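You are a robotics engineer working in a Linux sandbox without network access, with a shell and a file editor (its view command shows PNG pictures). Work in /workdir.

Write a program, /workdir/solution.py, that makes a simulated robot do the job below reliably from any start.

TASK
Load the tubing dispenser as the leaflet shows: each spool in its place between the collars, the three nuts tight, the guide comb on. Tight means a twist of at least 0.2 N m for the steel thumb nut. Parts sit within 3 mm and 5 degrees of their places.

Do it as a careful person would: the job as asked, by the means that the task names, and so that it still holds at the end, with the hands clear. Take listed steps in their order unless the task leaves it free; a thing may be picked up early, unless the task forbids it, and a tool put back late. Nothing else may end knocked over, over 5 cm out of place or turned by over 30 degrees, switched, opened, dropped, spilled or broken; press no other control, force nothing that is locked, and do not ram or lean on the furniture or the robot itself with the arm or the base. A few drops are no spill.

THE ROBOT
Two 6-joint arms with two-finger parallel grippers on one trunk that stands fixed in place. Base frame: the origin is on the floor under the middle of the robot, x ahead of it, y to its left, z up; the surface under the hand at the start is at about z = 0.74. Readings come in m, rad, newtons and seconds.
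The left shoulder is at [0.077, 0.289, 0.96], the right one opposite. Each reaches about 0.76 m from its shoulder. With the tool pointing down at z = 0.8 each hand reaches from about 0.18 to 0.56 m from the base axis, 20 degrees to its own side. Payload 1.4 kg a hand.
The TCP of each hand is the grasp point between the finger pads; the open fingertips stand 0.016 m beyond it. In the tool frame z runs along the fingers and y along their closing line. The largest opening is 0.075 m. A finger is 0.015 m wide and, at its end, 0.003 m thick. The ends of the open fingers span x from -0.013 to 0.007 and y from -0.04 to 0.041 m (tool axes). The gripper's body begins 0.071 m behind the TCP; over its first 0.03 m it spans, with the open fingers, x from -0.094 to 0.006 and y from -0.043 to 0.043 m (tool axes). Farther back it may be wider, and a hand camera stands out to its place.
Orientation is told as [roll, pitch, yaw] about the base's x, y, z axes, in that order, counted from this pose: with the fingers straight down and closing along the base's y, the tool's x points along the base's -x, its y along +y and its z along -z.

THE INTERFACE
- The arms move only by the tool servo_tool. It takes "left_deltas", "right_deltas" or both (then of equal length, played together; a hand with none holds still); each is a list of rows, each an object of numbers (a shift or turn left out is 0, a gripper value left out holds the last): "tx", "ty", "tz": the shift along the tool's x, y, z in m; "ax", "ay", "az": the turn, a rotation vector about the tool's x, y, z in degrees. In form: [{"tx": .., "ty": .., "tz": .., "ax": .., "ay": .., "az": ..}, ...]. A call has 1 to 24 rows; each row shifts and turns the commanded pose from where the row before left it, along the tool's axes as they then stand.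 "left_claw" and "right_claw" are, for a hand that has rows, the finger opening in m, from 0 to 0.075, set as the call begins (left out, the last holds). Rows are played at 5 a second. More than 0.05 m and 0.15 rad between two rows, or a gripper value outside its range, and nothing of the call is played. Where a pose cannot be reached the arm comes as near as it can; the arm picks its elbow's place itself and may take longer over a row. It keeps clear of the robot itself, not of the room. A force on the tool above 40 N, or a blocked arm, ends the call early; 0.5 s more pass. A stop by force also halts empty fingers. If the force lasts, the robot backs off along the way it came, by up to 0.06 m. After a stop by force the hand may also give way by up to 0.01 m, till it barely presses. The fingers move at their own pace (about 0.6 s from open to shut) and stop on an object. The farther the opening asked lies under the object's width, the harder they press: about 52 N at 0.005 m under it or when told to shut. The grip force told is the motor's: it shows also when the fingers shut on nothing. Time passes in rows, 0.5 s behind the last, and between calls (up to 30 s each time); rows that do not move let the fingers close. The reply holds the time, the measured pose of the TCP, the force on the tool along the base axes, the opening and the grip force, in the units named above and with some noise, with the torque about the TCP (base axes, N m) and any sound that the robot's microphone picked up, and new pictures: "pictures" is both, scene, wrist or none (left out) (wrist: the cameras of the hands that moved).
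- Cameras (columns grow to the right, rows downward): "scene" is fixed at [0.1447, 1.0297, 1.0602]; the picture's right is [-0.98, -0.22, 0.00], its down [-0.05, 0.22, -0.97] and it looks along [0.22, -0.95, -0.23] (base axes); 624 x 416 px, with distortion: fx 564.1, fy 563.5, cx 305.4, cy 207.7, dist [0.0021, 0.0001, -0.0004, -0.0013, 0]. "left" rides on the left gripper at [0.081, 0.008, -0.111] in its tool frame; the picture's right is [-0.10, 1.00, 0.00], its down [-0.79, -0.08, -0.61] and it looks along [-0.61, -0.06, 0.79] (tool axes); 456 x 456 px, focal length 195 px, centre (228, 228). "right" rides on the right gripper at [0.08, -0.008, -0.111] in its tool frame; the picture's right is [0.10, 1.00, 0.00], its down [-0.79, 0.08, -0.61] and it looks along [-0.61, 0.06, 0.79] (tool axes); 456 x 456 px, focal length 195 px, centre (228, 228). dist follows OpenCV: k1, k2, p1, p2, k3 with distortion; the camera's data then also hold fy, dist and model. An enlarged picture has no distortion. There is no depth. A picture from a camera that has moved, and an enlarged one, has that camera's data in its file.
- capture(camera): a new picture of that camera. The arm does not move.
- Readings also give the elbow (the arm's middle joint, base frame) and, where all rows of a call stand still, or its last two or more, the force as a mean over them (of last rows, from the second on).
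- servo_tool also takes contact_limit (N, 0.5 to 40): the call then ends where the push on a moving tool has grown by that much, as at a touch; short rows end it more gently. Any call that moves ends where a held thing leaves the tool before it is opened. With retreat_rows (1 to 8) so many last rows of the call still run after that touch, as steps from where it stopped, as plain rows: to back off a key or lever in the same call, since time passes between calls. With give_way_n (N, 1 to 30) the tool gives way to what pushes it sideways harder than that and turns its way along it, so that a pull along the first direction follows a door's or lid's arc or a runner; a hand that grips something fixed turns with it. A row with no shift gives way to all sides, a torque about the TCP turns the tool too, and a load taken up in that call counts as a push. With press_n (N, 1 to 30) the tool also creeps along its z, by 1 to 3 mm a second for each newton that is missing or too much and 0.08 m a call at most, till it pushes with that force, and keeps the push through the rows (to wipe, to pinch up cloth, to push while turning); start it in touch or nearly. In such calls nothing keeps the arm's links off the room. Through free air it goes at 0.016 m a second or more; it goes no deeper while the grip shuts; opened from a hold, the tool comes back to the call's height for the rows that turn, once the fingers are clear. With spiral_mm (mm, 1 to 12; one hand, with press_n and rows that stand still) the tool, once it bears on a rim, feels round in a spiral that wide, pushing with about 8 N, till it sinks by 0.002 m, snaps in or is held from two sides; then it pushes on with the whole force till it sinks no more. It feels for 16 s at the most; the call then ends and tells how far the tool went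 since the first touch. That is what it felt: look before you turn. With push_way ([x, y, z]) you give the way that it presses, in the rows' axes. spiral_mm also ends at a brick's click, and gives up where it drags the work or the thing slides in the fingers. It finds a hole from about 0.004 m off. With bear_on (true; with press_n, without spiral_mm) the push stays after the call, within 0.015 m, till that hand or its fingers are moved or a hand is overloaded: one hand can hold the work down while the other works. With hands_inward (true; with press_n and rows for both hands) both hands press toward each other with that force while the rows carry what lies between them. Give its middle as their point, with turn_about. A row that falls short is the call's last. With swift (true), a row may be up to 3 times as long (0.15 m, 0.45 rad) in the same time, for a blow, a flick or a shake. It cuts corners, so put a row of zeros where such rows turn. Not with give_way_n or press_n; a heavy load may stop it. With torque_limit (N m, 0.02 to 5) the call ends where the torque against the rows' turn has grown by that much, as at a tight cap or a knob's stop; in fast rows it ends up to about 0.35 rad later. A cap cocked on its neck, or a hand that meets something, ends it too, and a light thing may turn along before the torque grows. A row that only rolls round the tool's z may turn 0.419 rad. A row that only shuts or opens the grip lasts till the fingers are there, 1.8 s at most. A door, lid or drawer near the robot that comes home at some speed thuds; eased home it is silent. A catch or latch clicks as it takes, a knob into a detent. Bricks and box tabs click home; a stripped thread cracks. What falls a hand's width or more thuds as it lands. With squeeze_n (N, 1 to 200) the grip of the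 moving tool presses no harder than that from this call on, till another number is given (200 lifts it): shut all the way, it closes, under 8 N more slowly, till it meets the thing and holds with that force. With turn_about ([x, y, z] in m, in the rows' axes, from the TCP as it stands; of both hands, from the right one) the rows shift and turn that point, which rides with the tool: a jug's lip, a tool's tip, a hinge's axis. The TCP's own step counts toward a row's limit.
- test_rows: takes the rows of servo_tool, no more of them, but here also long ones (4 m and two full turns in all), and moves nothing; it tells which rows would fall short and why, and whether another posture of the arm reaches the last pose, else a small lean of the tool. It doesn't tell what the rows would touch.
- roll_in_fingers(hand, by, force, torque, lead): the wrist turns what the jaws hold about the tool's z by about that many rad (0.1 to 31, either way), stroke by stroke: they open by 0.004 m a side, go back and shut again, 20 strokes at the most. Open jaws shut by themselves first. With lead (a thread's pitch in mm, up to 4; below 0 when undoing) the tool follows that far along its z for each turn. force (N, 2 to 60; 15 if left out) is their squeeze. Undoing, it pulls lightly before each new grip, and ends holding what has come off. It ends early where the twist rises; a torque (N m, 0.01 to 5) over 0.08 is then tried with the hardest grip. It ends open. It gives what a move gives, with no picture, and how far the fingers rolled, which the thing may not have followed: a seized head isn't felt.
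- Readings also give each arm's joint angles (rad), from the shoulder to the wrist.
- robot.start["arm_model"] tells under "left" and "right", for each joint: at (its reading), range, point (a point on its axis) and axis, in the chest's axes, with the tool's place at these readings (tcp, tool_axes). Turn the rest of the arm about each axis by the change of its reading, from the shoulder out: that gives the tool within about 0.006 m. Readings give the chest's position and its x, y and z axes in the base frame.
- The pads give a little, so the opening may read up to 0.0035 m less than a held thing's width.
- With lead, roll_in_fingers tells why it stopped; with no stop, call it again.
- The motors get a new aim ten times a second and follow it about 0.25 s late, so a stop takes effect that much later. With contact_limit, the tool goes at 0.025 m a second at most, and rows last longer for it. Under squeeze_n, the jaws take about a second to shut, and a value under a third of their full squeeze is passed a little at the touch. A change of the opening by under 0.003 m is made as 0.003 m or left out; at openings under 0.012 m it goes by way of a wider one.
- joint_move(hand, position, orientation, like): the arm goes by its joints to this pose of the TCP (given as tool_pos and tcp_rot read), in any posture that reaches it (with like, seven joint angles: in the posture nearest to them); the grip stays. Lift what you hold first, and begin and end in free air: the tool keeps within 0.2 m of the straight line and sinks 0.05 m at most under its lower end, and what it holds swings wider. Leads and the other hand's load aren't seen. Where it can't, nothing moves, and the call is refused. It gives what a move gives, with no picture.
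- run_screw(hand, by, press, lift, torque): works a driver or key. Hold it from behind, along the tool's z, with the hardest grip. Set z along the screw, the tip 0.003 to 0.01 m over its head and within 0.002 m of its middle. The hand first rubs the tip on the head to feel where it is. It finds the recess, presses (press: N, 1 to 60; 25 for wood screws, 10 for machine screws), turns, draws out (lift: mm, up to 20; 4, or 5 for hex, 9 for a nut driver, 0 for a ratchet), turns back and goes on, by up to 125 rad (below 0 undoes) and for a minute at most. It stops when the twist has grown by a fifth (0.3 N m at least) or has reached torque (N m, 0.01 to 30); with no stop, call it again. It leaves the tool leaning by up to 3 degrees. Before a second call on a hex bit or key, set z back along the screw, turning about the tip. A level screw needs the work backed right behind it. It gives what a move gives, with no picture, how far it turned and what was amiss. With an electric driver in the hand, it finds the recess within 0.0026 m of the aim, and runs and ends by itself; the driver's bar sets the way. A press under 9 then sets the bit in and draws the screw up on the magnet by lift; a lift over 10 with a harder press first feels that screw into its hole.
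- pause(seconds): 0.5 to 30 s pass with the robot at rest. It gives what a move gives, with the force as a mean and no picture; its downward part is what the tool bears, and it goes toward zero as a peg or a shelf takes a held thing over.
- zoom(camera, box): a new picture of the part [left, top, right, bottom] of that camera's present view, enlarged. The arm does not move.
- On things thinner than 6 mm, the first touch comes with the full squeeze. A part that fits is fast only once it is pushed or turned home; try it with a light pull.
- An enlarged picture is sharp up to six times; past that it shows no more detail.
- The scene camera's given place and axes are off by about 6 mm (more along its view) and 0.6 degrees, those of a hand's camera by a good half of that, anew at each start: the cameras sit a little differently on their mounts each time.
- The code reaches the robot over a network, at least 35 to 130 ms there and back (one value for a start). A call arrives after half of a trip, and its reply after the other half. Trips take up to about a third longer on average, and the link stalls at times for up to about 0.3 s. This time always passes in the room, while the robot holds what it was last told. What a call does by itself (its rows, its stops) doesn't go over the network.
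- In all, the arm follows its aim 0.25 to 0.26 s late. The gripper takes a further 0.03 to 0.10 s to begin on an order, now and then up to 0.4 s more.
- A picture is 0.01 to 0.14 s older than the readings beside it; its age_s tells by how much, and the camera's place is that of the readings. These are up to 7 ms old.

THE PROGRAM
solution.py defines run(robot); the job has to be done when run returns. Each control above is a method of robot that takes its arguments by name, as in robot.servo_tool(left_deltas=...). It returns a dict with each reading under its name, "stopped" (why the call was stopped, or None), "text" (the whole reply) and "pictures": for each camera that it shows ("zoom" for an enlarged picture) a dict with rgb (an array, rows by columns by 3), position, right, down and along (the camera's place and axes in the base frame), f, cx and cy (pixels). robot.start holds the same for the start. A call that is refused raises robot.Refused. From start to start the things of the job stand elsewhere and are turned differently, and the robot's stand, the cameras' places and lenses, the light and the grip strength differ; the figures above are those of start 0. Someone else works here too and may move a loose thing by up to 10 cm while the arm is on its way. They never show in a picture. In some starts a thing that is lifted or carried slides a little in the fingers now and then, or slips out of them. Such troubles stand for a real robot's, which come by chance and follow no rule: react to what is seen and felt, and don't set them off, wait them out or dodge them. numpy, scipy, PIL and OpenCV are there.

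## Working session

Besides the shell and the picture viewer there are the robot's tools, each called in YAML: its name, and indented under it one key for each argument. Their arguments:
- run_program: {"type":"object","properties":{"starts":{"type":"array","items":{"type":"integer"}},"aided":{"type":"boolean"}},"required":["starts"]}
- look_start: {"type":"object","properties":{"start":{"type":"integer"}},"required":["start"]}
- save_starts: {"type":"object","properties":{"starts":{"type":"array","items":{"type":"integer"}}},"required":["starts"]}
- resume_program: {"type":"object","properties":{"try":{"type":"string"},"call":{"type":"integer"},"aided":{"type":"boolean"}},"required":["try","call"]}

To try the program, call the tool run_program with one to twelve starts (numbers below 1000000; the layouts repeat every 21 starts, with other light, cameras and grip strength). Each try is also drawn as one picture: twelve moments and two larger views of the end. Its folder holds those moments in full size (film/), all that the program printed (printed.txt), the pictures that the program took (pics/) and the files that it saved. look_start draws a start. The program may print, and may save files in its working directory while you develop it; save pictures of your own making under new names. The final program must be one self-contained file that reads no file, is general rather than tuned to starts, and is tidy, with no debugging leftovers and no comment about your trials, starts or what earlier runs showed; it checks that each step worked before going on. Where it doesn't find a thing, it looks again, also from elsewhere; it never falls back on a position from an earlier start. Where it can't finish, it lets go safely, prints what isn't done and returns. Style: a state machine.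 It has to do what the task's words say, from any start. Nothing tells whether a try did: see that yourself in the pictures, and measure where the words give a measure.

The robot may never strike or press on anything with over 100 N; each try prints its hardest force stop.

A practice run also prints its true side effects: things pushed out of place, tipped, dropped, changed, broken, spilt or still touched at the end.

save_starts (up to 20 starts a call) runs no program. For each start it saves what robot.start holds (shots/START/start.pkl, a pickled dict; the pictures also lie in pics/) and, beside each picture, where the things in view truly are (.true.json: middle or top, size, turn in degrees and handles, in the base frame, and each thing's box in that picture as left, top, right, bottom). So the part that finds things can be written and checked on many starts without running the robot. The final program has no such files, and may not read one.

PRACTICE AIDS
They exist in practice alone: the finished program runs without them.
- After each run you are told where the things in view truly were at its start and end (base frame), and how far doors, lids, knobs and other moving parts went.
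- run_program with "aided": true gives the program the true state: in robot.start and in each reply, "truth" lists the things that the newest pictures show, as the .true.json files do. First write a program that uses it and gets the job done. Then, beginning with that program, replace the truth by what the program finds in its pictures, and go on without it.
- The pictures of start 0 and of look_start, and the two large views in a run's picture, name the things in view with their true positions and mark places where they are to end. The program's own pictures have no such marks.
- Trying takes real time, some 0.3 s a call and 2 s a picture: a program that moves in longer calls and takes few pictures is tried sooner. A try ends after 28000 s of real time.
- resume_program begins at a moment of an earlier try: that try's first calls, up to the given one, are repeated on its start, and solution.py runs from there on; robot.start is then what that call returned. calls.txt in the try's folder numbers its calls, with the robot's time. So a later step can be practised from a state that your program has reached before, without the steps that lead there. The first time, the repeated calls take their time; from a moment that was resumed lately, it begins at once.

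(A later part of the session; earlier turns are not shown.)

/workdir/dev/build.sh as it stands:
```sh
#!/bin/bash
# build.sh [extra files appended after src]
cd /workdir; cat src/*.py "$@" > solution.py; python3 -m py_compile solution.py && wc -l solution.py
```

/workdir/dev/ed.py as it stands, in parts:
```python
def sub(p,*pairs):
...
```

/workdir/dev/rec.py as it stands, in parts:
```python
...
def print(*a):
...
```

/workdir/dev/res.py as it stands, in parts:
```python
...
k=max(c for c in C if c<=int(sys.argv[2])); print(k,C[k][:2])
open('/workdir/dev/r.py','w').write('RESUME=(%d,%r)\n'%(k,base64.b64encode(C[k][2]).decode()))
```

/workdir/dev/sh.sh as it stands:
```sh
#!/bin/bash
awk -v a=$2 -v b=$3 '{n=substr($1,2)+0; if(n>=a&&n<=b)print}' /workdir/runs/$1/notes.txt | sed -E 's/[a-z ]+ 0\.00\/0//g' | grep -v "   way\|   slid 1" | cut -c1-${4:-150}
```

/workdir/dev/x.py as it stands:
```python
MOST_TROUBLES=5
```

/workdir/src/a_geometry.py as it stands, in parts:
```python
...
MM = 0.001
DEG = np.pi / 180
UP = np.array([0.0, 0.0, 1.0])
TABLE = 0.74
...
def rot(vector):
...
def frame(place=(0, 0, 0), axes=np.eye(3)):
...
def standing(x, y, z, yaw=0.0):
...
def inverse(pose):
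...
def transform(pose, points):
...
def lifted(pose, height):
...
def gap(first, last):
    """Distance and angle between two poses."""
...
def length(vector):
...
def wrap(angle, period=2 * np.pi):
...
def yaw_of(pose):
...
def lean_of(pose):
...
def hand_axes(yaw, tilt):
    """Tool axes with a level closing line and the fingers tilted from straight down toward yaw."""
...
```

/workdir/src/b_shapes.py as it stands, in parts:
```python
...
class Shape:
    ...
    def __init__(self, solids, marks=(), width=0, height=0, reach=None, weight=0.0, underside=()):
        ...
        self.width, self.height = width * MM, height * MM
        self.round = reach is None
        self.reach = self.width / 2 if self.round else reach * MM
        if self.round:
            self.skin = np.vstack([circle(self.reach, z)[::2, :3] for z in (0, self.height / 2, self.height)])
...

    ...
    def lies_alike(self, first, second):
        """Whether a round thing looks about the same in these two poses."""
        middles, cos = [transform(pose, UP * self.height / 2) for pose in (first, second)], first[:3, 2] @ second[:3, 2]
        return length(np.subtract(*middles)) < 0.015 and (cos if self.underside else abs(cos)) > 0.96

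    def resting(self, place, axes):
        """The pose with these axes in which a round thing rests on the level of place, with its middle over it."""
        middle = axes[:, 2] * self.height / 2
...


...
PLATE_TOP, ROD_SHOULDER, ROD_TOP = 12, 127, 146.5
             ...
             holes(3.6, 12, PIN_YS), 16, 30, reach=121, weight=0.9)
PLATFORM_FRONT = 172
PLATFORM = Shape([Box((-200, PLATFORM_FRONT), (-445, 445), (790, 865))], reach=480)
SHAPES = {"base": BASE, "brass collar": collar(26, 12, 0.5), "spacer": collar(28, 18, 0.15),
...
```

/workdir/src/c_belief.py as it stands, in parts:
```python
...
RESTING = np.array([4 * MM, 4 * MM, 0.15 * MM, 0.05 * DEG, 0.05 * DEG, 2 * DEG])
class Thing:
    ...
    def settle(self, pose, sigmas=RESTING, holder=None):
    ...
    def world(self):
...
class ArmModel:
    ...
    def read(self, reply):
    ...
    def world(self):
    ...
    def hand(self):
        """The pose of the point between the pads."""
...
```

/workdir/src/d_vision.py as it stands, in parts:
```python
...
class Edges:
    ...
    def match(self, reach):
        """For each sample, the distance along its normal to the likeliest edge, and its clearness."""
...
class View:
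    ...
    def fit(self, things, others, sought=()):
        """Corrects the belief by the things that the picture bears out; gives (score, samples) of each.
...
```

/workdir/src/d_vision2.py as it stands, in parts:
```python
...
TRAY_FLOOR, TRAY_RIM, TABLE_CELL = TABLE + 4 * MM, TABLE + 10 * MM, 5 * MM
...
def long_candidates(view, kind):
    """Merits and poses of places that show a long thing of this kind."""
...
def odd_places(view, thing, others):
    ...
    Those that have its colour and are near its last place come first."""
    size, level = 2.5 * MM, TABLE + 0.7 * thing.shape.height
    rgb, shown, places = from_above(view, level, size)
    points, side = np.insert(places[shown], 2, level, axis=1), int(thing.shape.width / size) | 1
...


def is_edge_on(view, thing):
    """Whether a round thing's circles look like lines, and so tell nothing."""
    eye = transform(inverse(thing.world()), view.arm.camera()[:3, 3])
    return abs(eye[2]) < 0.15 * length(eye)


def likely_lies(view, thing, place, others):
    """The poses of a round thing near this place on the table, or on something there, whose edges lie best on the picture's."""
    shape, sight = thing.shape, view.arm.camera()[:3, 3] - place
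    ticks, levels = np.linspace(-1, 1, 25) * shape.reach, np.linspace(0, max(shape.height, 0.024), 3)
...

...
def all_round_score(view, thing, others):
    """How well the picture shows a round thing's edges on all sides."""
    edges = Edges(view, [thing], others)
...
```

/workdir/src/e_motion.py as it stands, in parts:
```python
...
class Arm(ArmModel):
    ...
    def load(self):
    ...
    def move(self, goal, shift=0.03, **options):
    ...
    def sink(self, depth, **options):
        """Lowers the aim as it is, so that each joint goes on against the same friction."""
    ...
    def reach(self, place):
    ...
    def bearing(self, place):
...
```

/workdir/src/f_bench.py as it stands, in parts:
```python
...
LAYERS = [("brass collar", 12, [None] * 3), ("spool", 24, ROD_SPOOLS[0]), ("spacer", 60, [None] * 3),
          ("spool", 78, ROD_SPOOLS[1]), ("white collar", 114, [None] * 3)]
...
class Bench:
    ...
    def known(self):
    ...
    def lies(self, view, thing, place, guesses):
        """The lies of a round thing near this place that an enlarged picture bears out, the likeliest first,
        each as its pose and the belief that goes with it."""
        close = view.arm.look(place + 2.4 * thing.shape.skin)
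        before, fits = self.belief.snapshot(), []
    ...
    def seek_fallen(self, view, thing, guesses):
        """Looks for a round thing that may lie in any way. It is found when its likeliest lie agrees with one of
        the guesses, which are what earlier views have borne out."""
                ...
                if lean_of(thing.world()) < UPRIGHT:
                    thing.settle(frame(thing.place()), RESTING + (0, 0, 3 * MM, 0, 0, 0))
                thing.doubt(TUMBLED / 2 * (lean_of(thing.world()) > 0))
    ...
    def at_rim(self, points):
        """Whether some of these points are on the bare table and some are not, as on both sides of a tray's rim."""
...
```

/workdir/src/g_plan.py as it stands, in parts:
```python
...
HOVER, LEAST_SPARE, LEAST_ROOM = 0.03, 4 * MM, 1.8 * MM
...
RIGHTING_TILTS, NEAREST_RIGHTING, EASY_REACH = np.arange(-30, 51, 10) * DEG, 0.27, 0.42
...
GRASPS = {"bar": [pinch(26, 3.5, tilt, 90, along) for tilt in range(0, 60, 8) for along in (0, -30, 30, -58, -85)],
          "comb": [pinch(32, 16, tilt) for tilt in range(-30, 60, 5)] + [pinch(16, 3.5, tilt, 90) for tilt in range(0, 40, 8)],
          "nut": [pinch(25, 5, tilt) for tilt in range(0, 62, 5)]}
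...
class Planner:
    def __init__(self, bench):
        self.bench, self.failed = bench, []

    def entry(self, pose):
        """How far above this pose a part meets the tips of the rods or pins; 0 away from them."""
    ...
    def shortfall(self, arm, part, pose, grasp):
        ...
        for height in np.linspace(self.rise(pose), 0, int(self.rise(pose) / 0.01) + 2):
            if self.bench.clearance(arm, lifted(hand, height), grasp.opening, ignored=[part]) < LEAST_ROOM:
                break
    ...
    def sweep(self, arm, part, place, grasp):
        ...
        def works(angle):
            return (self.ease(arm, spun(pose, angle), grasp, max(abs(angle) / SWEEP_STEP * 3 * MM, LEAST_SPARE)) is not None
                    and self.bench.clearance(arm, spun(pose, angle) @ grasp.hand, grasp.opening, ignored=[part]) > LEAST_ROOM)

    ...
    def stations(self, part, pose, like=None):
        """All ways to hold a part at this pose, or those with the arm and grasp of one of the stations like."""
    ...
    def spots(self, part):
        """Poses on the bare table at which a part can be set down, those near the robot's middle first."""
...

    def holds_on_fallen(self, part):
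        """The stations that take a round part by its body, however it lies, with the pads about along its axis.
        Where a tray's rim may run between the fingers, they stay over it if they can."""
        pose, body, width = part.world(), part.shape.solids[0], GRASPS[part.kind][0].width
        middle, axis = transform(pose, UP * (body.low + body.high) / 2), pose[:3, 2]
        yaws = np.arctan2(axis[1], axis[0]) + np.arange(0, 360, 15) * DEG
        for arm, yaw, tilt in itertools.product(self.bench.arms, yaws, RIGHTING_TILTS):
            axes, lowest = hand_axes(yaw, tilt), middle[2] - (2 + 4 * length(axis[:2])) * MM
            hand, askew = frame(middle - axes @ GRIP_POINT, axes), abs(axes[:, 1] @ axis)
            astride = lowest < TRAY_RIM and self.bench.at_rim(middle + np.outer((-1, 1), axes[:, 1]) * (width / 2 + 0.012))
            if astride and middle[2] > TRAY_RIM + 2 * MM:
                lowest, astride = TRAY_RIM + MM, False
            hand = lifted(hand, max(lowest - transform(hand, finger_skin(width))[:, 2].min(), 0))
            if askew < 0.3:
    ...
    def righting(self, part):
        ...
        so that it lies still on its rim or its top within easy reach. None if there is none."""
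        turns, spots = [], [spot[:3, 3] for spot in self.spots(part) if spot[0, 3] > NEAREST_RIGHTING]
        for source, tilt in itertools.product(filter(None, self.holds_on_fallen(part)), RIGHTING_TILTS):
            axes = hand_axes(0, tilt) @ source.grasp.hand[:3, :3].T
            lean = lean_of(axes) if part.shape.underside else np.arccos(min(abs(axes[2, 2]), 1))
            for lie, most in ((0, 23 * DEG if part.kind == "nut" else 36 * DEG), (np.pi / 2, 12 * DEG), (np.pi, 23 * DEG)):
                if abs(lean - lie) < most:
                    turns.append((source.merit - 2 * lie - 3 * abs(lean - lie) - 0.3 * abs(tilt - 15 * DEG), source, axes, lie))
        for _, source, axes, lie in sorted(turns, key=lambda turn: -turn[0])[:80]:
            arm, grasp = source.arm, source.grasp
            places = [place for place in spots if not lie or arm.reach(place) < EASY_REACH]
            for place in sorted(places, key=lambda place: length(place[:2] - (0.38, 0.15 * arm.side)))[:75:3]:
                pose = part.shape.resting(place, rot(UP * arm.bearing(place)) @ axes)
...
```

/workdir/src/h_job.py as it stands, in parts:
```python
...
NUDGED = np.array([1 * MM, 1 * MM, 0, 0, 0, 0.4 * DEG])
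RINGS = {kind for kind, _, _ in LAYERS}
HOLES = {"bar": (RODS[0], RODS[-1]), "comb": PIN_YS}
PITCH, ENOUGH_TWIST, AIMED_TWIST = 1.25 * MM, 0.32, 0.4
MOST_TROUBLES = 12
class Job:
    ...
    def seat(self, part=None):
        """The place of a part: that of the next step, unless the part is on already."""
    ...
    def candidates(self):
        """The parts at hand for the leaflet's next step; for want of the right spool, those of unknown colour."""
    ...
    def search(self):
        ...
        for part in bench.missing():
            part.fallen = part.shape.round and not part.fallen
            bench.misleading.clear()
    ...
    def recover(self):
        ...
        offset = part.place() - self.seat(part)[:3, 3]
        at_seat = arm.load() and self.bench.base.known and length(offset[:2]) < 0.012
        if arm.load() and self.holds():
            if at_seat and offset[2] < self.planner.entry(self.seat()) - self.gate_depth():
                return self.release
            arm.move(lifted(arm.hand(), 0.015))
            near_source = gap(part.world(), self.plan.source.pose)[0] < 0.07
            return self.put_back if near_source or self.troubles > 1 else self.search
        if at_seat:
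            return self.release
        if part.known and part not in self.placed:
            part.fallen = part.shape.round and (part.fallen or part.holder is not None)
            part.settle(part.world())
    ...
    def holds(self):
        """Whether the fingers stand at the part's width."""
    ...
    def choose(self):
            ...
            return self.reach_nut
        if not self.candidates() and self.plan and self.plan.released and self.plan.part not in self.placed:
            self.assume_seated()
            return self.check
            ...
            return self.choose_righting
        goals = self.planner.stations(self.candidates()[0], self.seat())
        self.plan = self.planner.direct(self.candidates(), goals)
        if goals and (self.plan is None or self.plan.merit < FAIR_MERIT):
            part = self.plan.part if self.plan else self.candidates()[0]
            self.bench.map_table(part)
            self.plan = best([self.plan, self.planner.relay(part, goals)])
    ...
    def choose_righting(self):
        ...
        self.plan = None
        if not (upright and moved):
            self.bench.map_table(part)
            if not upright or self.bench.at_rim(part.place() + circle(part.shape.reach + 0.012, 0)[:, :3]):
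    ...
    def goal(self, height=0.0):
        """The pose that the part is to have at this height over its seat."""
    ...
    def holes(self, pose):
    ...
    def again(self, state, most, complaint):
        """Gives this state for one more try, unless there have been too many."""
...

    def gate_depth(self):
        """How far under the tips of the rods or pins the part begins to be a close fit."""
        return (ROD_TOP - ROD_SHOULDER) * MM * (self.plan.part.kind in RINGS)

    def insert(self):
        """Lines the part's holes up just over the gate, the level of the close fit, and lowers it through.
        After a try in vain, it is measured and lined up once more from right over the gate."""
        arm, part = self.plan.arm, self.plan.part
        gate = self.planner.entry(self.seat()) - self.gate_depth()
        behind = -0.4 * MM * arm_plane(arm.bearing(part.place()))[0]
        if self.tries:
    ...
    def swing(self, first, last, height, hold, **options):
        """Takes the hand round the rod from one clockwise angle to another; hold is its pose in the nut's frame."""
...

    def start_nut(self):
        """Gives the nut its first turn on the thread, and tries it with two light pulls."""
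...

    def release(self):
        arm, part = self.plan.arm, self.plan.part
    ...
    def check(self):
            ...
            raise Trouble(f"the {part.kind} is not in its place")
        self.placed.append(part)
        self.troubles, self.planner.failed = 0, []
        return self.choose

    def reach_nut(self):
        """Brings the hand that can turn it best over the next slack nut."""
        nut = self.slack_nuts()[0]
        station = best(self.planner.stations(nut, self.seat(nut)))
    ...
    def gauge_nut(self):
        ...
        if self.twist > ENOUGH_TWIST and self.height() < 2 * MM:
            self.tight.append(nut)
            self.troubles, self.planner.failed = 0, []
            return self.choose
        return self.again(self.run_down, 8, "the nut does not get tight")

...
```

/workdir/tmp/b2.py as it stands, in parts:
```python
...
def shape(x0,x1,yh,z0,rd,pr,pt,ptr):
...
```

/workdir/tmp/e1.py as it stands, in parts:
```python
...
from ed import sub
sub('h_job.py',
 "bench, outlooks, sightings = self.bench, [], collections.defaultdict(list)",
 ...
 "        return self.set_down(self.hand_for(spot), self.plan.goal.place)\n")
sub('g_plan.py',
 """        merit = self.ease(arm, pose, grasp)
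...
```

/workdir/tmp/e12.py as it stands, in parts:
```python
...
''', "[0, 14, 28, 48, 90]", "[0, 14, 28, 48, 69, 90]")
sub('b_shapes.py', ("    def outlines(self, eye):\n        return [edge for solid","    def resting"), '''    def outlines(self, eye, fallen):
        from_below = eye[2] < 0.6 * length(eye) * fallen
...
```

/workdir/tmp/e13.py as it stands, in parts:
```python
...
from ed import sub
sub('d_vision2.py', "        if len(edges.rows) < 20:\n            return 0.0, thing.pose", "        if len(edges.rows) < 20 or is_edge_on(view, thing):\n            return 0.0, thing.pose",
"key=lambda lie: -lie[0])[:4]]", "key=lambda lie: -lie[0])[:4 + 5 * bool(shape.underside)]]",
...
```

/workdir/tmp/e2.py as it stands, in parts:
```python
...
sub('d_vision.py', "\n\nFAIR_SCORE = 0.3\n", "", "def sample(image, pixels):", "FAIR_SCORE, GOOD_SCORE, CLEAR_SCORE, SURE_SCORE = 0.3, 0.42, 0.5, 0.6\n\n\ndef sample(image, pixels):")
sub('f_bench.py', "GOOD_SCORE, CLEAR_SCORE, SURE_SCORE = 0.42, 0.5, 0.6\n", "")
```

```bash
cd /workdir; grep "sunk\|== insert\|land \|== approach\|PRINT\|confirm base" runs/043_start110/notes.txt | awk '/== approach 6/{p=1} /== approach 8/{p=0} p' | cut -c1-120 | head -70
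```

```text
[174] == approach 6 spacer right tilt 50 merit 1.00 seat  lean 0 0.00
[178] PRINT Step 7: the spacer is not where it was.
[183] == approach 6 spacer left tilt 50 merit 0.82 seat  lean 0 0.00
[190]    land [-0.3 -0.3] high [-1.6]
[195]    confirm base [71.3]
[195] == insert 6
[197]    land [ 0.2 -1.4] high [1.]
[199]    land [-0.8  1. ] high [-1.2]
[200]    sunk -2.69 [-0.9  0.5] [-3.9, 2.0, 6.9]
[201] == insert 6
[203]    land [1.1 0.2] high [-0.8]
[205]    land [-1.  -0.2] high [-0.]
[206]    sunk 2.11 [-2.5  0.4] [0.5, 0.1, 0.8]
[207] == insert 6
[209]    land [0.6 1.9] high [-1.6]
[211]    land [-0.5 -0.1] high [0.3]
[213]    land [-2.3 -1.2] high [1.]
[215]    land [1. 1.] high [-1.1]
[216]    sunk -2.77 [-0.4  1.4] [-1.3, 1.4, 4.3]
[217] == insert 6
[219]    land [-0.5 -1.9] high [0.3]
[221]    land [1.4 0.6] high [-0.8]
[223]    land [ 0.1 -0.1] high [-0.3]
[225]    land [-0.  -0.6] high [-1.3]
[226]    sunk 2.86 [-2.   0.2] [0.9, -0.7, 1.8]
[227] == insert 6
[229]    land [-4.7  1.1] high [12.7]
[231]    land [ 1.5 -0.8] high [-4.5]
[233]    land [ 1.4 -1. ] high [-0.4]
[235]    land [1.6 0.8] high [-1.3]
[237]    land [0.2 0.1] high [0.3]
[238]    sunk -10.27 [-0.9  0. ] [-0.2, -0.6, 1.4]
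[242] == approach 7 spacer right tilt 35 merit 1.10 seat  lean 0 0.00
[249]    land [-0.6  0.7] high [0.9]
[254]    confirm base [83.4]
[254] == insert 7
[256]    land [ 0.9 -0.8] high [-0.9]
[257]    sunk -3.40 [ 0.4 -0.9] [0.7, -0.5, 4.5]
[258] == insert 7
[260]    land [ 0.4 -0.2] high [-2.8]
[262]    land [1.1 1.4] high [-1.6]
[264]    land [0.6 0.1] high [-1.8]
[266]    land [ 0.7 -1.4] high [0.5]
[268]    land [1.7 0.1] high [-1.9]
[270]    land [0.3 0.7] high [-3.9]
[272]    land [0.2 1.8] high [-3.4]
[274]    land [-0.6 -2.1] high [3.3]
[276]    land [0.3 1.2] high [-1.]
[277]    sunk -3.28 [-0.5  0.3] [-1.1, 0.9, 4.2]
[278] == insert 7
[280]    land [-0.3 -1.4] high [2.]
[282]    land [0.2 0.4] high [-2.]
[284]    land [0.6 0.4] high [-1.8]
[285]    sunk -2.04 [-1.  -0.5] [-0.5, 0.2, 0.2]
[286] == insert 7
[288]    land [-1.1  0.3] high [1.5]
[290]    land [-0.7 -0. ] high [-0.6]
[291]    sunk -7.09 [0.  0.2] [2.6, 0.6, 0.2]
```

```bash
cd /workdir; cat > tmp/e3.py <<'EOF'
import sys
sys.path.insert(0,'/workdir/dev')
from ed import sub
sub('h_job.py',
"""        at_seat = arm.load() and self.bench.base.known and length(offset[:2]) < 0.012
        if arm.load() and self.holds():
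            if at_seat and offset[2] < self.planner.entry(self.seat()) - self.gate_depth():
                return self.release
            arm.move(lifted(arm.hand(), 0.015))
            near_source = gap(part.world(), self.plan.source.pose)[0] < 0.07
            return self.put_back if near_source or self.troubles > 1 else self.search
        if at_seat:
            return self.release
""",
"""        over_seat = arm.load() and length(offset[:2]) < 0.012
        if arm.load() and self.holds():
            clear = lifted(arm.hand(), 0.015)
            if over_seat and offset[2] < self.gate() + 0.01:
                through = offset[2] < self.gate() and part.kind != "nut" and self.bench.base.known
                if through or not self.comes_free():
                    return self.release
            arm.move(clear)
            near_source = gap(part.world(), self.plan.source.pose)[0] < 0.07
            return self.put_back if near_source or self.troubles > 1 else self.search
        if over_seat and self.bench.base.known:
            return self.release
""",
"""        if not self.candidates() and self.plan and self.plan.released and self.plan.part not in self.placed:
""",
"""        lost = self.plan and self.plan.released and self.plan.part not in (*self.placed, *self.bench.known())
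        if lost and (self.troubles < 3 or not self.candidates()):
""",
"""        goals = self.planner.stations(self.candidates()[0], self.seat())
""",
"""        goals = self.planner.stations(self.candidates()[0], self.seat())
        if not goals and self.planner.least_room > 0:
            self.planner.least_room -= 1.5 * MM
            return self.choose
""",
'''    def gate_depth(self):
        """How far under the tips of the rods or pins the part begins to be a close fit."""
        return (ROD_TOP - ROD_SHOULDER) * MM * (self.plan.part.kind in RINGS)

    def insert(self):
        """Lines the part's holes up just over the gate, the level of the close fit, and lowers it through.
        After a try in vain, it is measured and lined up once more from right over the gate."""
        arm, part = self.plan.arm, self.plan.part
        gate = self.planner.entry(self.seat()) - self.gate_depth()
''',
'''    def gate(self):
        """How far over its seat the part begins to be a close fit on the rods or pins."""
        return self.planner.entry(self.seat()) - (ROD_TOP - ROD_SHOULDER) * MM * (self.plan.part.kind in RINGS)

    def insert(self):
        """Lines the part's holes up just over the gate, and lowers it through.
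        After a try in vain, it is measured and lined up once more from right over the gate."""
        arm, part, gate = self.plan.arm, self.plan.part, self.gate()
''',
('    def start_nut(self):', '    def release(self):'),
'''    def comes_free(self):
        """Whether the part follows two light pulls, as a nut that has taken the thread does not."""
        arm, before = self.plan.arm, self.height()
        for _ in range(2):
            arm.move(lifted(arm.hand(), 9 * MM), shift=0.005)
            REC.note("   pulled", (before - self.gate()) / MM, (self.height() - before) / MM, arm.reply[arm.name + "_force"])
            if self.height() - before > 6 * MM:
                return True
        arm.move(lifted(arm.hand(), before - self.height()))
        return False

    def start_nut(self):
        """Gives the nut its first turn on the thread."""
        arm, part, gate = self.plan.arm, self.plan.part, self.gate()
        hold, sweep = inverse(part.world()) @ arm.hand(), self.plan.goal.sweep
        arm.sink(self.height() - gate + 5 * MM)
        REC.note("   sunk", (self.height() - gate) / MM, (self.holes(self.goal()) - self.holes(part.world()))[:, :2].ravel() / MM, arm.reply[arm.name + "_force"])
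        self.swing(0, sweep, gate - 3 * MM, hold)
        height = self.height()
        if self.comes_free():
            self.swing(sweep, 0, gate + 0.016, hold)
            return self.again(self.insert, 7, "the nut does not take the thread")
        self.swing(sweep, sweep / 2, height, hold, wait=3, opening=self.plan.grasp.opening)
        return self.release

''',
"""        self.placed.append(part)
        self.troubles, self.planner.failed = 0, []
        return self.choose
""",
"""        self.placed.append(part)
        return self.next_step

    def next_step(self):
        self.troubles, self.planner = 0, Planner(self.bench)
        return self.choose
""",
"""            self.tight.append(nut)
            self.troubles, self.planner.failed = 0, []
            return self.choose
""",
"""            self.tight.append(nut)
            return self.next_step
""")
sub('g_plan.py', "self.bench, self.failed = bench, []", "self.bench, self.failed, self.least_room = bench, [], LEAST_ROOM",
"ignored=[part]) < LEAST_ROOM:", "ignored=[part]) < self.least_room:",
"ignored=[part]) > LEAST_ROOM)", "ignored=[part]) > self.least_room)")
EOF
cat dev/ed.py; python3 tmp/e3.py; grep -n "gate_depth\|def release" -A1 src/h_job.py; cat dev/x2.py; cat dev/res.py
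```

```text
def sub(p,*pairs):
    p='/workdir/src/'+p; s=open(p).read()
    for a,b in zip(pairs[::2],pairs[1::2]):
        if isinstance(a,tuple):
            i=s.index(a[0]); j=s.index(a[1],i) if a[1] else len(s); s=s[:i]+b+s[j:]
        else:
            assert s.count(a)==1,(a,s.count(a)); s=s.replace(a,b)
    open(p,'w').write(s)
396:    def release(self):
397-        arm, part = self.plan.arm, self.plan.part
Thing.fallen=False; Shape.underside=[]
STOP=lambda job: len(job.placed)>=19 or (job.state.__name__=='choose' and job.plan and job.plan.part.fallen and job.plan.part in job.placed)
# res.py RUN [call] : writes dev/r.py with the checkpoint at or before call
import sys,pickle,base64
C=pickle.load(open('/workdir/runs/'+sys.argv[1]+'/chk.pkl','rb'))
if len(sys.argv)<3: print({k:v[:2] for k,v in C.items()}); sys.exit()
k=max(c for c in C if c<=int(sys.argv[2])); print(k,C[k][:2])
open('/workdir/dev/r.py','w').write('RESUME=(%d,%r)\n'%(k,base64.b64encode(C[k][2]).decode()))
```

```bash
cd /workdir; cat > dev/x2.py <<'EOF'
Planner.least_room=LEAST_ROOM
STOP=lambda job: len(job.placed)>=18
EOF
python3 dev/res.py 043_start102 442; dev/build.sh dev/rec.py dev/x.py dev/r.py dev/x2.py; grep -n "" runs/043_start102/calls.txt | sed -n '440,446p' | cut -c1-150
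```

```text
442 ('recover', 16)
2260 solution.py
440:440 698.8 s servo_tool
441:441 700.2 s servo_tool
442:442 701.6 s servo_tool
443:443 702.8 s servo_tool
444:444 706.1 s servo_tool
445:445 707.3 s servo_tool
446:446 712.9 s servo_tool
```

resume_program:
  try: "043_start102"
  call: 442
  aided: true

```text
start 102: the program ran to its end; ended at 746 s after 28 calls; force stops 0; side effects: none; picture: runs/044_start102/film.png
truly, at the start (base frame, m): brass foot collar middle [0.393, -0.199, 0.75], turned -96.0 degrees; brass foot collar middle [0.386, -0.261, 0.75], turned -96.0 degrees; brass foot collar middle [0.379, -0.322, 0.75], turned -96.0 degrees; black tubing spool middle [0.529, 0.399, 0.762], turned -41.0 degrees; red tubing spool middle [0.415, 0.347, 0.762], turned 159.0 degrees; blue tubing spool middle [0.611, 0.368, 0.762], turned -1.0 degrees; black spacer middle [0.454, -0.206, 0.753], turned -96.0 degrees; black spacer middle [0.448, -0.267, 0.753], turned -96.0 degrees; black spacer middle [0.441, -0.329, 0.753], turned -96.0 degrees; yellow tubing spool middle [0.58, 0.285, 0.762], turned -121.0 degrees; green tubing spool middle [0.446, 0.43, 0.762], turned -81.0 degrees; orange tubing spool middle [0.497, 0.316, 0.762], turned -161.0 degrees; white brake collar middle [0.516, -0.212, 0.75], turned -96.0 degrees; white brake collar middle [0.509, -0.274, 0.75], turned -96.0 degrees; white brake collar middle [0.502, -0.336, 0.75], turned -96.0 degrees; top bar middle [0.431, -0.002, 0.746], turned -95.0 degrees
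truly, at the end (base frame, m): brass foot collar middle [0.53, 0.107, 0.758], turned -59.0 degrees; brass foot collar middle [0.538, -0.069, 0.758], turned -76.0 degrees; brass foot collar middle [0.534, 0.019, 0.758], turned -58.0 degrees; black tubing spool middle [0.531, 0.107, 0.782], turned -71.0 degrees; red tubing spool middle [0.535, 0.019, 0.782], turned 121.0 degrees; blue tubing spool middle [0.538, -0.069, 0.782], turned -32.0 degrees; black spacer middle [0.531, 0.107, 0.809], turned -64.0 degrees; black spacer middle [0.538, -0.069, 0.809], turned -73.0 degrees; black spacer middle [0.535, 0.019, 0.809], turned -57.0 degrees; yellow tubing spool middle [0.531, 0.107, 0.836], turned -137.0 degrees; green tubing spool middle [0.535, 0.019, 0.836], turned -126.0 degrees; orange tubing spool middle [0.538, -0.069, 0.836], turned 163.0 degrees; white brake collar middle [0.538, -0.069, 0.86], turned -86.0 degrees; white brake collar middle [0.535, 0.019, 0.86], turned -64.0 degrees; white brake collar middle [0.531, 0.107, 0.86], turned -51.0 degrees; top bar middle [0.535, 0.018, 0.873], turned -87.0 degrees
placed 18 tight 0 calls 470 real 84 s
```

```bash
cd /workdir; cut -c1-150 runs/044_start102/notes.txt | head -50
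```

```text
[442] == recover 16
[443]    pulled 1.34 0.13 [-4.6, -2.0, -3.8]
[444]    pulled 1.34 0.50 [-5.8, -3.2, -5.3]
[445] == release 16
[447] == check 16
[448]    fit nut 0.72/61 | base 0.00/4 white 0.35/13 bar 0.26/64
[448]    confirm nut [71.5]
[448] == next_step 17
[448] == choose 17
[448]    way (0, 32, 1) 0.02
[448] == approach 17 nut right tilt 45 merit 1.06 seat  lean 0 0.00
[449]    way (0, 10, 1) 0.01
[451]    fit nut 0.86/61 | 
[451]    confirm nut [86.1]
[453]    fit nut 0.86/61 | 
[453]    confirm nut [86.3]
[454]    land [-1.  0.] high [0.6]
[454] == pick 17
[457]    fit nut 0.91/49 | 
[457]    confirm nut [91.4]
[457]    slid 1 [0.5 0.2]
[457] == carry 17
[457]    way (0, 21, 1) 0.02
[459]    fit base 0.52/115 brass collar 0.00/0 brass collar 0.00/0 spool 0.60/112 spool 0.90/35 spacer 0.00/0 spacer 0.00/0 spool 0.45/22 spool 0.00/0
[459]    confirm base [60.9]
[459] == insert 17
[460]    fit nut 0.93/49 | 
[460]    confirm nut [92.9]
[460]    slid 1 [0.2 0.2]
[461]    land [-0.3  0.2] high [0.1]
[461] == start_nut 17
[462]    sunk -1.11 [0.5 0.3] [3.4, 1.7, 0.0]
[464]    pulled -0.97 2.40 [3.7, 1.8, -6.4]
[465]    pulled -0.97 2.57 [1.0, -2.0, -9.6]
[467] == release 17
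[469] == check 17
[470]    fit nut 0.89/61 | base 0.25/4 bar 0.09/73 nut 0.28/12
[470]    confirm nut [88.9]
```

```bash
cd /workdir; for s in 111 113; do grep -n "Step 20" -B8 -A12 runs/043_start$s/notes.txt | sed -E 's/[a-z ]+ 0\.00\/0//g' | cut -c1-140; echo; done; grep -h "PRINT Step.*left the tool" runs/0{34,35,36,37,43}_*/notes.txt | awk '{print $4}' | sort -n | uniq -c | tr '\n' ' '
```

```text
777-[540]    land [-0.4 -0.2] high [0.8]
778-[541]    stroke 0.03 [-0.2 -1.3 -2.5]
779-[543]    stroke 0.07 [ 0.8  0.6 -0.6]
780-[545]    stroke 0.01 [ 1.1  1.3 -1.1]
781-[547]    stroke 0.06 [ 0.8  0.5 -1. ]
782-[549]    stroke 0.07 [ 0.5 -0.1 -1.3]
783-[551]    stroke 0.14 [ 1.2  1.6 -0.9]
784-[553] STOPPED stopped in row 23 (left hand): the held thing left the tool; the commanded pose is now the measured one
785:[553] PRINT Step 20: the left arm was stopped in row 23 (left hand): the held thing left the tool; the commanded pose is now the measure
786-[553] == recover 19
787-[555] == search 19
788-[555] == choose 19
789-[555] == reach_nut 19
790-[556]    way (0, 1) 0.02
791-[557] == gauge_nut 19
792-[558]    fit base 0.86/49 spool 0.78/210 spool 0.81/165 spool 0.67/161 spool 0.68/184 spool 0.80/198 spool 0.43/184 white collar 0.53/34
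793-[558]    confirm base [85.7]
794-[559]    fit nut 0.90/61 | spool 0.18/11
795-[559]    confirm nut [89.8]
796-[559]    gauge -0.69
797-[559] == run_down 19

708-[518]    land [0.3 1.7] high [0.2]
709-[519]    stroke 0.06 [ 0.9  0.3 -1.8]
710-[521]    stroke 0.05 [ 1.   0.  -0.9]
711-[523]    stroke 0.09 [ 0.6 -0.3 -0.7]
712-[525]    stroke 0.04 [ 1.1  0.6 -2.3]
713-[527]    stroke 0.11 [ 0.7  0.1 -0.5]
714-[529]    stroke 0.07 [ 0.3 -0.1 -1.1]
715-[531] STOPPED stopped in row 19 (left hand): the held thing left the tool; the commanded pose is now the measured one
716:[531] PRINT Step 20: the left arm was stopped in row 19 (left hand): the held thing left the tool; the commanded pose is now the measure
717-[531] == recover 19
718-[533] == search 19
719-[533] == choose 19
720-[533] == reach_nut 19
721-[534]    way (0, 1) 0.02
722-[535] == gauge_nut 19
723-[536]    fit base 0.86/79 spool 0.74/157 spool 0.90/78 spool 0.78/174 spool 0.68/204 spool 0.76/183 white collar 0.94/17 white collar 0.
724-[536]    confirm base [86.]
725-[537]    fit nut 0.90/61 | 
726-[537]    confirm nut [90.]
727-[537]    gauge -0.44
728-[537] == run_down 19

      1 1:       1 2:       2 3:       3 8:       2 17:       1 18:       1 19:      17 20: 
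```

```bash
cd /workdir; python3 - <<'EOF'
import glob,re,collections
seen=set()
for f in sorted(glob.glob('runs/0*/notes.txt')):
    run=f.split('/')[1]
    if int(run[:3]) in (38,39,40,41,42): continue
    st=None; part=None; picks=0
    for l in open(f):
        m=re.match(r'\[(\d+)\] == (\w+) (\d+)(.*)',l)
        if m:
            st=m.group(2); n=m.group(3)
            if st=='approach': part=m.group(4)[:22]
            if st=='pick': picks+=1
        if ('STOPPED' in l and 'left the tool' in l and st not in('run_down','tighten')) or 'slid 5' in l or 'not in the hand' in l or 'slid too far' in l:
            print(run,st,n,part,'pick#',picks,l.strip()[:70])
EOF
```

```text
031_start1 pick 3  spool left tilt 25 me pick# 4 [83]    slid 5 [ 7.3 21.7]
031_start1 insert 3  spool left tilt 25 me pick# 4 [87] PRINT Step 4: the spool is not in the hand as it was.
031_start1 insert 3  spool left tilt 25 me pick# 4 [92] PRINT Step 4: the spool is not in the hand as it was.
031_start10 carry 0  brass collar right ti pick# 1 [27] STOPPED stopped in row 6 (right hand): the held thing left the to
031_start17 pick 10  spool left tilt 25 me pick# 11 [216]    slid 5 [6.9 0. ]
032_start0 set_aside 19  comb left tilt 5 meri pick# 20 [633]    slid 5 [9.6 1.5]
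032_start23 pick 15  bar right tilt 48 mer pick# 16 [425]    slid 5 [0.4 0.7]
032_start39 pick 11  spool left tilt 45 me pick# 12 [254]    slid 5 [7.7 4. ]
032_start39 insert 11  spool left tilt 45 me pick# 12 [258]    slid 5 [0.6 0. ]
032_start39 insert 11  spool left tilt 45 me pick# 12 [279]    slid 5 [0.2 0.1]
034_start0 pick 17  nut right tilt 25 mer pick# 18 [348] STOPPED stopped in row 5 (right hand): the held thing left the t
034_start18 pick 15  bar right tilt 48 mer pick# 16 [394]    slid 5 [1.2 0.6]
035_start46 pick 16  nut right tilt 45 mer pick# 17 [377] STOPPED stopped in row 5 (right hand): the held thing left the t
036_start63 carry 2  brass collar right ti pick# 3 [64] STOPPED stopped in row 5 (right hand): the held thing left the to
036_start75 carry 2  brass collar right ti pick# 3 [70] STOPPED stopped in row 5 (right hand): the held thing left the to
036_start77 pick 1  brass collar right ti pick# 2 [44] STOPPED stopped in row 5 (right hand): the held thing left the to
036_start82 carry 0  brass collar left til pick# 1 [27] STOPPED stopped in row 8 (left hand): the held thing left the too
037_start100 carry 16  nut left tilt 40 meri pick# 18 [447] STOPPED stopped in row 6 (left hand): the held thing left the to
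037_start86 carry 7  spacer right tilt 35  pick# 8 [160] STOPPED stopped in row 4 (right hand): the held thing left the t
037_start90 pick 19  comb left tilt 0 meri pick# 21 [739] STOPPED stopped in row 5 (left hand): the held thing left the to
037_start94 insert 4  spool left tilt 25 me pick# 6 [157]    slid 5 [19.   1.1]
037_start94 pick 18  nut right tilt 25 mer pick# 20 [453] STOPPED stopped in row 5 (right hand): the held thing left the t
037_start94 carry 19  comb right tilt 40 me pick# 23 [710] STOPPED stopped in row 8 (right hand): the held thing left the t
043_start103 insert 3  spool left tilt 10 me pick# 4 [96]    slid 5 [14.4  0.7]
043_start105 carry 7  spacer right tilt 30  pick# 8 [168] STOPPED stopped in row 6 (right hand): the held thing left the t
043_start111 carry 7  spacer right tilt 45  pick# 8 [170] STOPPED stopped in row 6 (right hand): the held thing left the t
```

```bash
cd /workdir; cat dev/x_drop2.py; grep -n "Step 20" -B6 -A14 runs/037_start94/notes.txt | sed -E 's/[a-z ]+ 0\.00\/0//g' | cut -c1-120 | tail -n 24; python3 tmp/p1.py 037_start94 706 712
```

```text
def HOOK(job):
    B=job.bench; P=job.planner; rng=np.random.default_rng(int(abs(REC.start['left_tool_pos'][0])*1e5))
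    def step():
        nm=REC.state=job.state.__name__; p=job.plan
        REC.note('==',nm,*((p.part.kind,p.arm.name,'tilt %.0f'%(180-lean_of(p.source.pose@p.grasp.hand)/DEG),'->%.0f'%(180-lean_of(p.goal.pose@p.grasp.hand)/DEG),'merit %.2f'%p.merit,p.aim,p.source.pose[:3,3]*100,p.goal.pose[:2,3]*100,'lean %.0f -> %.0f'%(lean_of(p.source.pose)/DEG,lean_of(p.goal.pose)/DEG)) if nm=='approach' else ()))
        if nm in ('choose','approach','search'): REC.chk[REC.n()]=(nm,len(job.placed),_dump(job))
        job.state=job.step()
    while job.state.__name__!='choose': step()
    done=set()
    for i in [16,0,16,6,16,12,3,16,16,0,16,6,16,12,3]:
        if REC.n()>DROP_CALLS: break
        kind=STEPS[i][0]; parts=[p for p in B.known() if p.kind==kind and id(p) not in done and lean_of(p.world())<UPRIGHT]
        opts=[(s,p) for p in parts for s in [best(P.stations(p,p.world()))] if s]
        if not opts: continue
        src,part=opts[rng.integers(len(opts))]
        job.placed=[None]*i; job.candidates=lambda:[part] if part.known else []; job.plan=Plan(part,src,src,'aside'); arm=src.arm
        old=STEPS[i]; STEPS[i]=(old[0],part.colour,old[2]); n0=REC.n(); job.troubles=0; P.failed=[]
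        try:
            job.approach(); job.pick()
            p=B.base.place()+np.array([-0.06,rng.uniform(-0.1,0.1),0.2])
            goal=frame(p,hand_axes(arm.bearing(p),25*DEG))
            B.park(B.other(arm))
            stops=B.way(arm,arm.hand(),goal,arm.opening,part,inverse(part.world())@arm.hand())
            if stops is None: stops=[arm.hand(),lifted(arm.hand(),0.1)]
            r=arm.route(*stops); k=max(2,int(len(r)*rng.uniform(0.2,0.6)))
            arm.follow(r[:k]); at=part.place(); part.settle(part.world())
            try: arm.follow(r[k:k+4],opening=min(arm.opening+0.02,0.075))
            except Trouble: pass
            part.settle(part.world(),holder=arm)
            arm.grip(0); arm.opening=0.0
            REC.note('PRINT DROPPED',kind,at*1000); job.state=job.recover; job.troubles=1; n0=REC.n(); stages=[]
            while job.state.__name__!='give_up' and not (job.state.__name__=='choose' and part.known and not part.fallen):
                if job.state.__name__=='approach': stages.append(round(lean_of(part.world())/DEG))
                step()
            ok=job.state.__name__!='give_up'
            print('DROP',kind,'at',n0,'ok' if ok else 'FAILED',stages,REC.n()-n0,(part.place()*1000).round())
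            if not ok:
                done.add(id(part)); part.fallen=False
                if not part.known: B.parts.remove(part)
                for a in B.arms: a.grip(0.06)
                part.holder=None
        except Trouble as t:
            print(kind,t); part.settle(part.world()); arm.grip(0.06); arm.move(lifted(arm.hand(),0.05)); done.add(id(part))
        STEPS[i]=old; del job.candidates; job.placed=[]; job.plan=None
    job.state=None
_dump0=_dump
def _dump(job):
    c=job.__dict__.pop('candidates',None); r=_dump0(job)
    if c: job.candidates=c
    return r
DROP_CALLS=430
877-[652]    land [-0.1  0.8] high [0.2]
878-[653]    stroke 0.15 [-0.6 -0.7 -3. ]
--
939-[709]    fit comb 0.96/268 | 
940-[709]    confirm comb [96.2]
941-[709]    slid 1 [0.2 0.1]
942-[709] == carry 19
943-[709]    way (0, 39, 1) 0.02
944-[710] STOPPED stopped in row 8 (right hand): the held thing left the tool; the commanded pose is now the measured on
945:[710] PRINT Step 20: the right arm was stopped in row 8 (right hand): the held thing left the tool; the commanded po
946-[710] == recover 19
947-[711] == search 19
948-[711]    way (0, 1) 0.02
949-[713]    fit base 0.77/166 | 
950-[713]    fit comb 0.83/242 | 
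951-[713] == choose 19
952-[713]    way (0, 19, 1) 0.02
953-[713] == approach 19 comb left tilt 40 merit 0.78 seat  lean 0 0.00
954-[714]    way (0, 15, 1) 0.02
955-[715]    way (0, 1) 0.02
956-[717]    fit comb 0.89/281 | space 0.40/10
957-[717]    confirm comb [88.8]
958-[719]    fit comb 0.90/281 | 
959-[719]    confirm comb [90.3]
706 4 [ 333.6 -180.9  778.1] [  1.9 -41.8   0. ] [0.4, 0.3, 0.6] [0.01, 0.06, 0.08] 0.0519 None
707 1 [ 334.7 -182.6  778.3] [  1.7 -41.9  -0.1] [-1.0, -0.2, 0.7] [-0.01, -0.01, 0.02] 0.031 None
708 5 [ 335.3 -183.   809.9] [  1.6 -41.9   0. ] [-0.7, 0.1, -3.8] [0.02, -0.04, -0.03] 0.031 None
709 zoom [('top bar', array([439.,  20., 873.]), 0, 89.0)]
710 12 [349.6   0.8 840.1] [  3.3 -40.8  -1.4] [0.5, -0.6, 0.3] [0.03, 0.04, 0.05] 0.0 stopped in row 8 (right hand): the held thing left the tool; the commanded pose is now the measured one
711 1 [350.2   0.6 840.3] [  3.3 -40.8  -1.4] [-0.1, -0.6, -0.1] [0.01, 0.0, -0.01] 0.0516 None
712 11 [357.    7.1 864.1] [  1.6 -26.8  44.8] [-1.7, -0.9, 0.1] [-0.01, -0.02, -0.01] 0.0516 None
```

```bash
cd /workdir; rm -rf tmp/src_043; cp -r src tmp/src_043; cat > tmp/e4.py <<'EOF'
import sys
sys.path.insert(0,'/workdir/dev')
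from ed import sub
sub('b_shapes.py',
"""        self.round = reach is None
""",
"""        self.round = reach is None
        self.reversible = self.round and not underside
""",
'''        """Whether a round thing looks about the same in these two poses."""''',
'''        """Whether a thing lies about the same in these two poses."""''',
"(cos if self.underside else abs(cos)) > 0.96", "(abs(cos) if self.reversible else cos) > 0.96",
"in which a round thing rests on", "in which a thing rests on",
"""PLATFORM_FRONT = 172
""",
"""COMB_LIES = [frame((-6 * MM * side, 0, 8 * MM * abs(side)), rot((0, side * np.pi / 2, 0))) for side in (0, -1, 1)]
PLATFORM_FRONT = 172
""")
sub('d_vision2.py',
"""    size, level = 2.5 * MM, TABLE + 0.7 * thing.shape.height
""",
"""    if thing.kind == "comb":
        return [pose[:3, 3] for _, pose in long_candidates(view, "comb")]
    size, level = 2.5 * MM, TABLE + 0.7 * thing.shape.height
""",
'''    """Whether a round thing's circles look like lines, and so tell nothing."""''',
'''    """Whether a thing is round and its circles look like lines, and so tell nothing."""''',
"    return abs(eye[2]) < 0.15 * length(eye)", "    return thing.shape.round and abs(eye[2]) < 0.15 * length(eye)",
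'''    """The poses of a round thing near this place on the table, or on something there, whose edges lie best on the picture's."""
''',
'''    """The poses of a thing near this place on the table, or on something there, whose edges lie best on the picture's."""
    if thing.kind == "comb":
        return [pose @ lie for _, pose in long_candidates(view, "comb")[:1] for lie in COMB_LIES]
''',
"shows a round thing's edges on all sides", "shows a thing's edges on all sides")
sub('f_bench.py',
"The lies of a round thing near", "The lies of a thing near",
"place + 2.4 * thing.shape.skin)", "place + (2.4 if thing.shape.round else 1.3) * thing.shape.skin)",
"Looks for a round thing that may lie", "Looks for a thing that may lie",
"thing.settle(frame(thing.place()), RESTING", "thing.settle(standing(*thing.place(), yaw_of(thing.world())), RESTING")
sub('g_plan.py',
('    def holds_on_fallen(self, part):','            hand, askew'),
'''    def holds_on_fallen(self, part):
        """The stations that take a round part by its body, with the pads about along its axis, or the comb by its
        teeth, however they lie. Where a tray's rim may run between the fingers, they stay over it if they can."""
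        pose, body, width = part.world(), part.shape.solids[0], GRASPS[part.kind][0].width
        axis = pose[:3, 2]
        if part.shape.round:
            middle, depth = transform(pose, UP * (body.low + body.high) / 2), (2 + 4 * length(axis[:2])) * MM
            yaws = np.arctan2(axis[1], axis[0]) + np.arange(0, 360, 15) * DEG
        else:
            middle, depth, yaws = transform(pose, UP * 24 * MM), 5 * MM, yaw_of(pose) + np.array([0, np.pi])
        for arm, yaw, tilt in itertools.product(self.bench.arms, yaws, RIGHTING_TILTS):
            axes, lowest = hand_axes(yaw, tilt), middle[2] - depth
''',
"astride = lowest < TRAY_RIM and self.bench.at_rim(", "astride = part.shape.round and lowest < TRAY_RIM and self.bench.at_rim(",
"turns, spots = [], [spot[:3, 3] for spot in self.spots(part) if spot[0, 3] > NEAREST_RIGHTING]",
"turns, spots = [], [spot for spot in self.spots(part) if spot[0, 3] > NEAREST_RIGHTING]",
"lean = lean_of(axes) if part.shape.underside else np.arccos(min(abs(axes[2, 2]), 1))",
"lean = np.arccos(min(abs(axes[2, 2]), 1)) if part.shape.reversible else lean_of(axes)",
"""            for lie, most in ((0, 23 * DEG if part.kind == "nut" else 36 * DEG), (np.pi / 2, 12 * DEG), (np.pi, 23 * DEG)):
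                if abs(lean - lie) < most:
""",
"""            for lie, most in ((0, 36 * DEG if part.shape.reversible else 23 * DEG), (np.pi / 2, 12 * DEG), (np.pi, 23 * DEG)):
                if abs(lean - lie) < most and (lie < np.pi or part.shape.round):
""",
"""            places = [place for place in spots if not lie or arm.reach(place) < EASY_REACH]
""",
"""            places = [spot[:3, 3] for spot in spots if (not lie or arm.reach(spot[:3, 3]) < EASY_REACH)
                      and (part.shape.round or abs(wrap(yaw_of(spot) - arm.bearing(spot[:3, 3]), np.pi)) < 5 * DEG)]
""")
sub('h_job.py',
"part.fallen = part.shape.round and not part.fallen", "part.fallen = part.kind in TOPPLING and not part.fallen",
"part.fallen = part.shape.round and (part.fallen or part.holder is not None)", "part.fallen = part.kind in TOPPLING and (part.fallen or part.holder is not None)",
"RINGS = {kind for kind, _, _ in LAYERS}\n", "RINGS = {kind for kind, _, _ in LAYERS}\nTOPPLING = RINGS | {\"nut\", \"comb\"}\n",
"""        if not (upright and moved):
""",
"""        if not upright or (part.shape.round and not moved):
""")
EOF
python3 tmp/e4.py; cat > dev/x_drop3.py <<'EOF'
exec(open('/workdir/dev/x_drop2.py').read()) if False else None
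EOF
sed -e 's/for i in \[16,0,16,6,16,12,3,16,16,0,16,6,16,12,3\]:/for i in [19,19,19,15,19,19,19,19,19]:/' -e 's/DROP_CALLS=430/DROP_CALLS=260/' -e "s/p=B.base.place()+np.array(\[-0.06,rng.uniform(-0.1,0.1),0.2\])/p=np.array([max(B.base.place()[0]-0.12,0.28),rng.uniform(-0.1,0.2),0.86])/" -e 's/goal=frame(p,hand_axes(arm.bearing(p),25\*DEG))/goal=frame(p,hand_axes(0,30*DEG)) if src.grasp.width>0.03 else frame(p,hand_axes(arm.side*-80*DEG,10*DEG))/' -e "s/uniform(0.2,0.6)/uniform(0.3,0.8)/" dev/x_drop2.py > dev/x_drop3.py; diff dev/x_drop2.py dev/x_drop3.py; dev/build.sh dev/rec.py dev/x.py dev/x_drop3.py
```

```text
11c11
<     for i in [16,0,16,6,16,12,3,16,16,0,16,6,16,12,3]:
---
>     for i in [19,19,19,15,19,19,19,19,19]:
21,22c21,22
<             p=B.base.place()+np.array([-0.06,rng.uniform(-0.1,0.1),0.2])
<             goal=frame(p,hand_axes(arm.bearing(p),25*DEG))
---
>             p=np.array([max(B.base.place()[0]-0.12,0.28),rng.uniform(-0.1,0.2),0.86])
>             goal=frame(p,hand_axes(0,30*DEG)) if src.grasp.width>0.03 else frame(p,hand_axes(arm.side*-80*DEG,10*DEG))
26c26
<             r=arm.route(*stops); k=max(2,int(len(r)*rng.uniform(0.2,0.6)))
---
>             r=arm.route(*stops); k=max(2,int(len(r)*rng.uniform(0.3,0.8)))
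52c52
< DROP_CALLS=430
---
> DROP_CALLS=260
2321 solution.py
```

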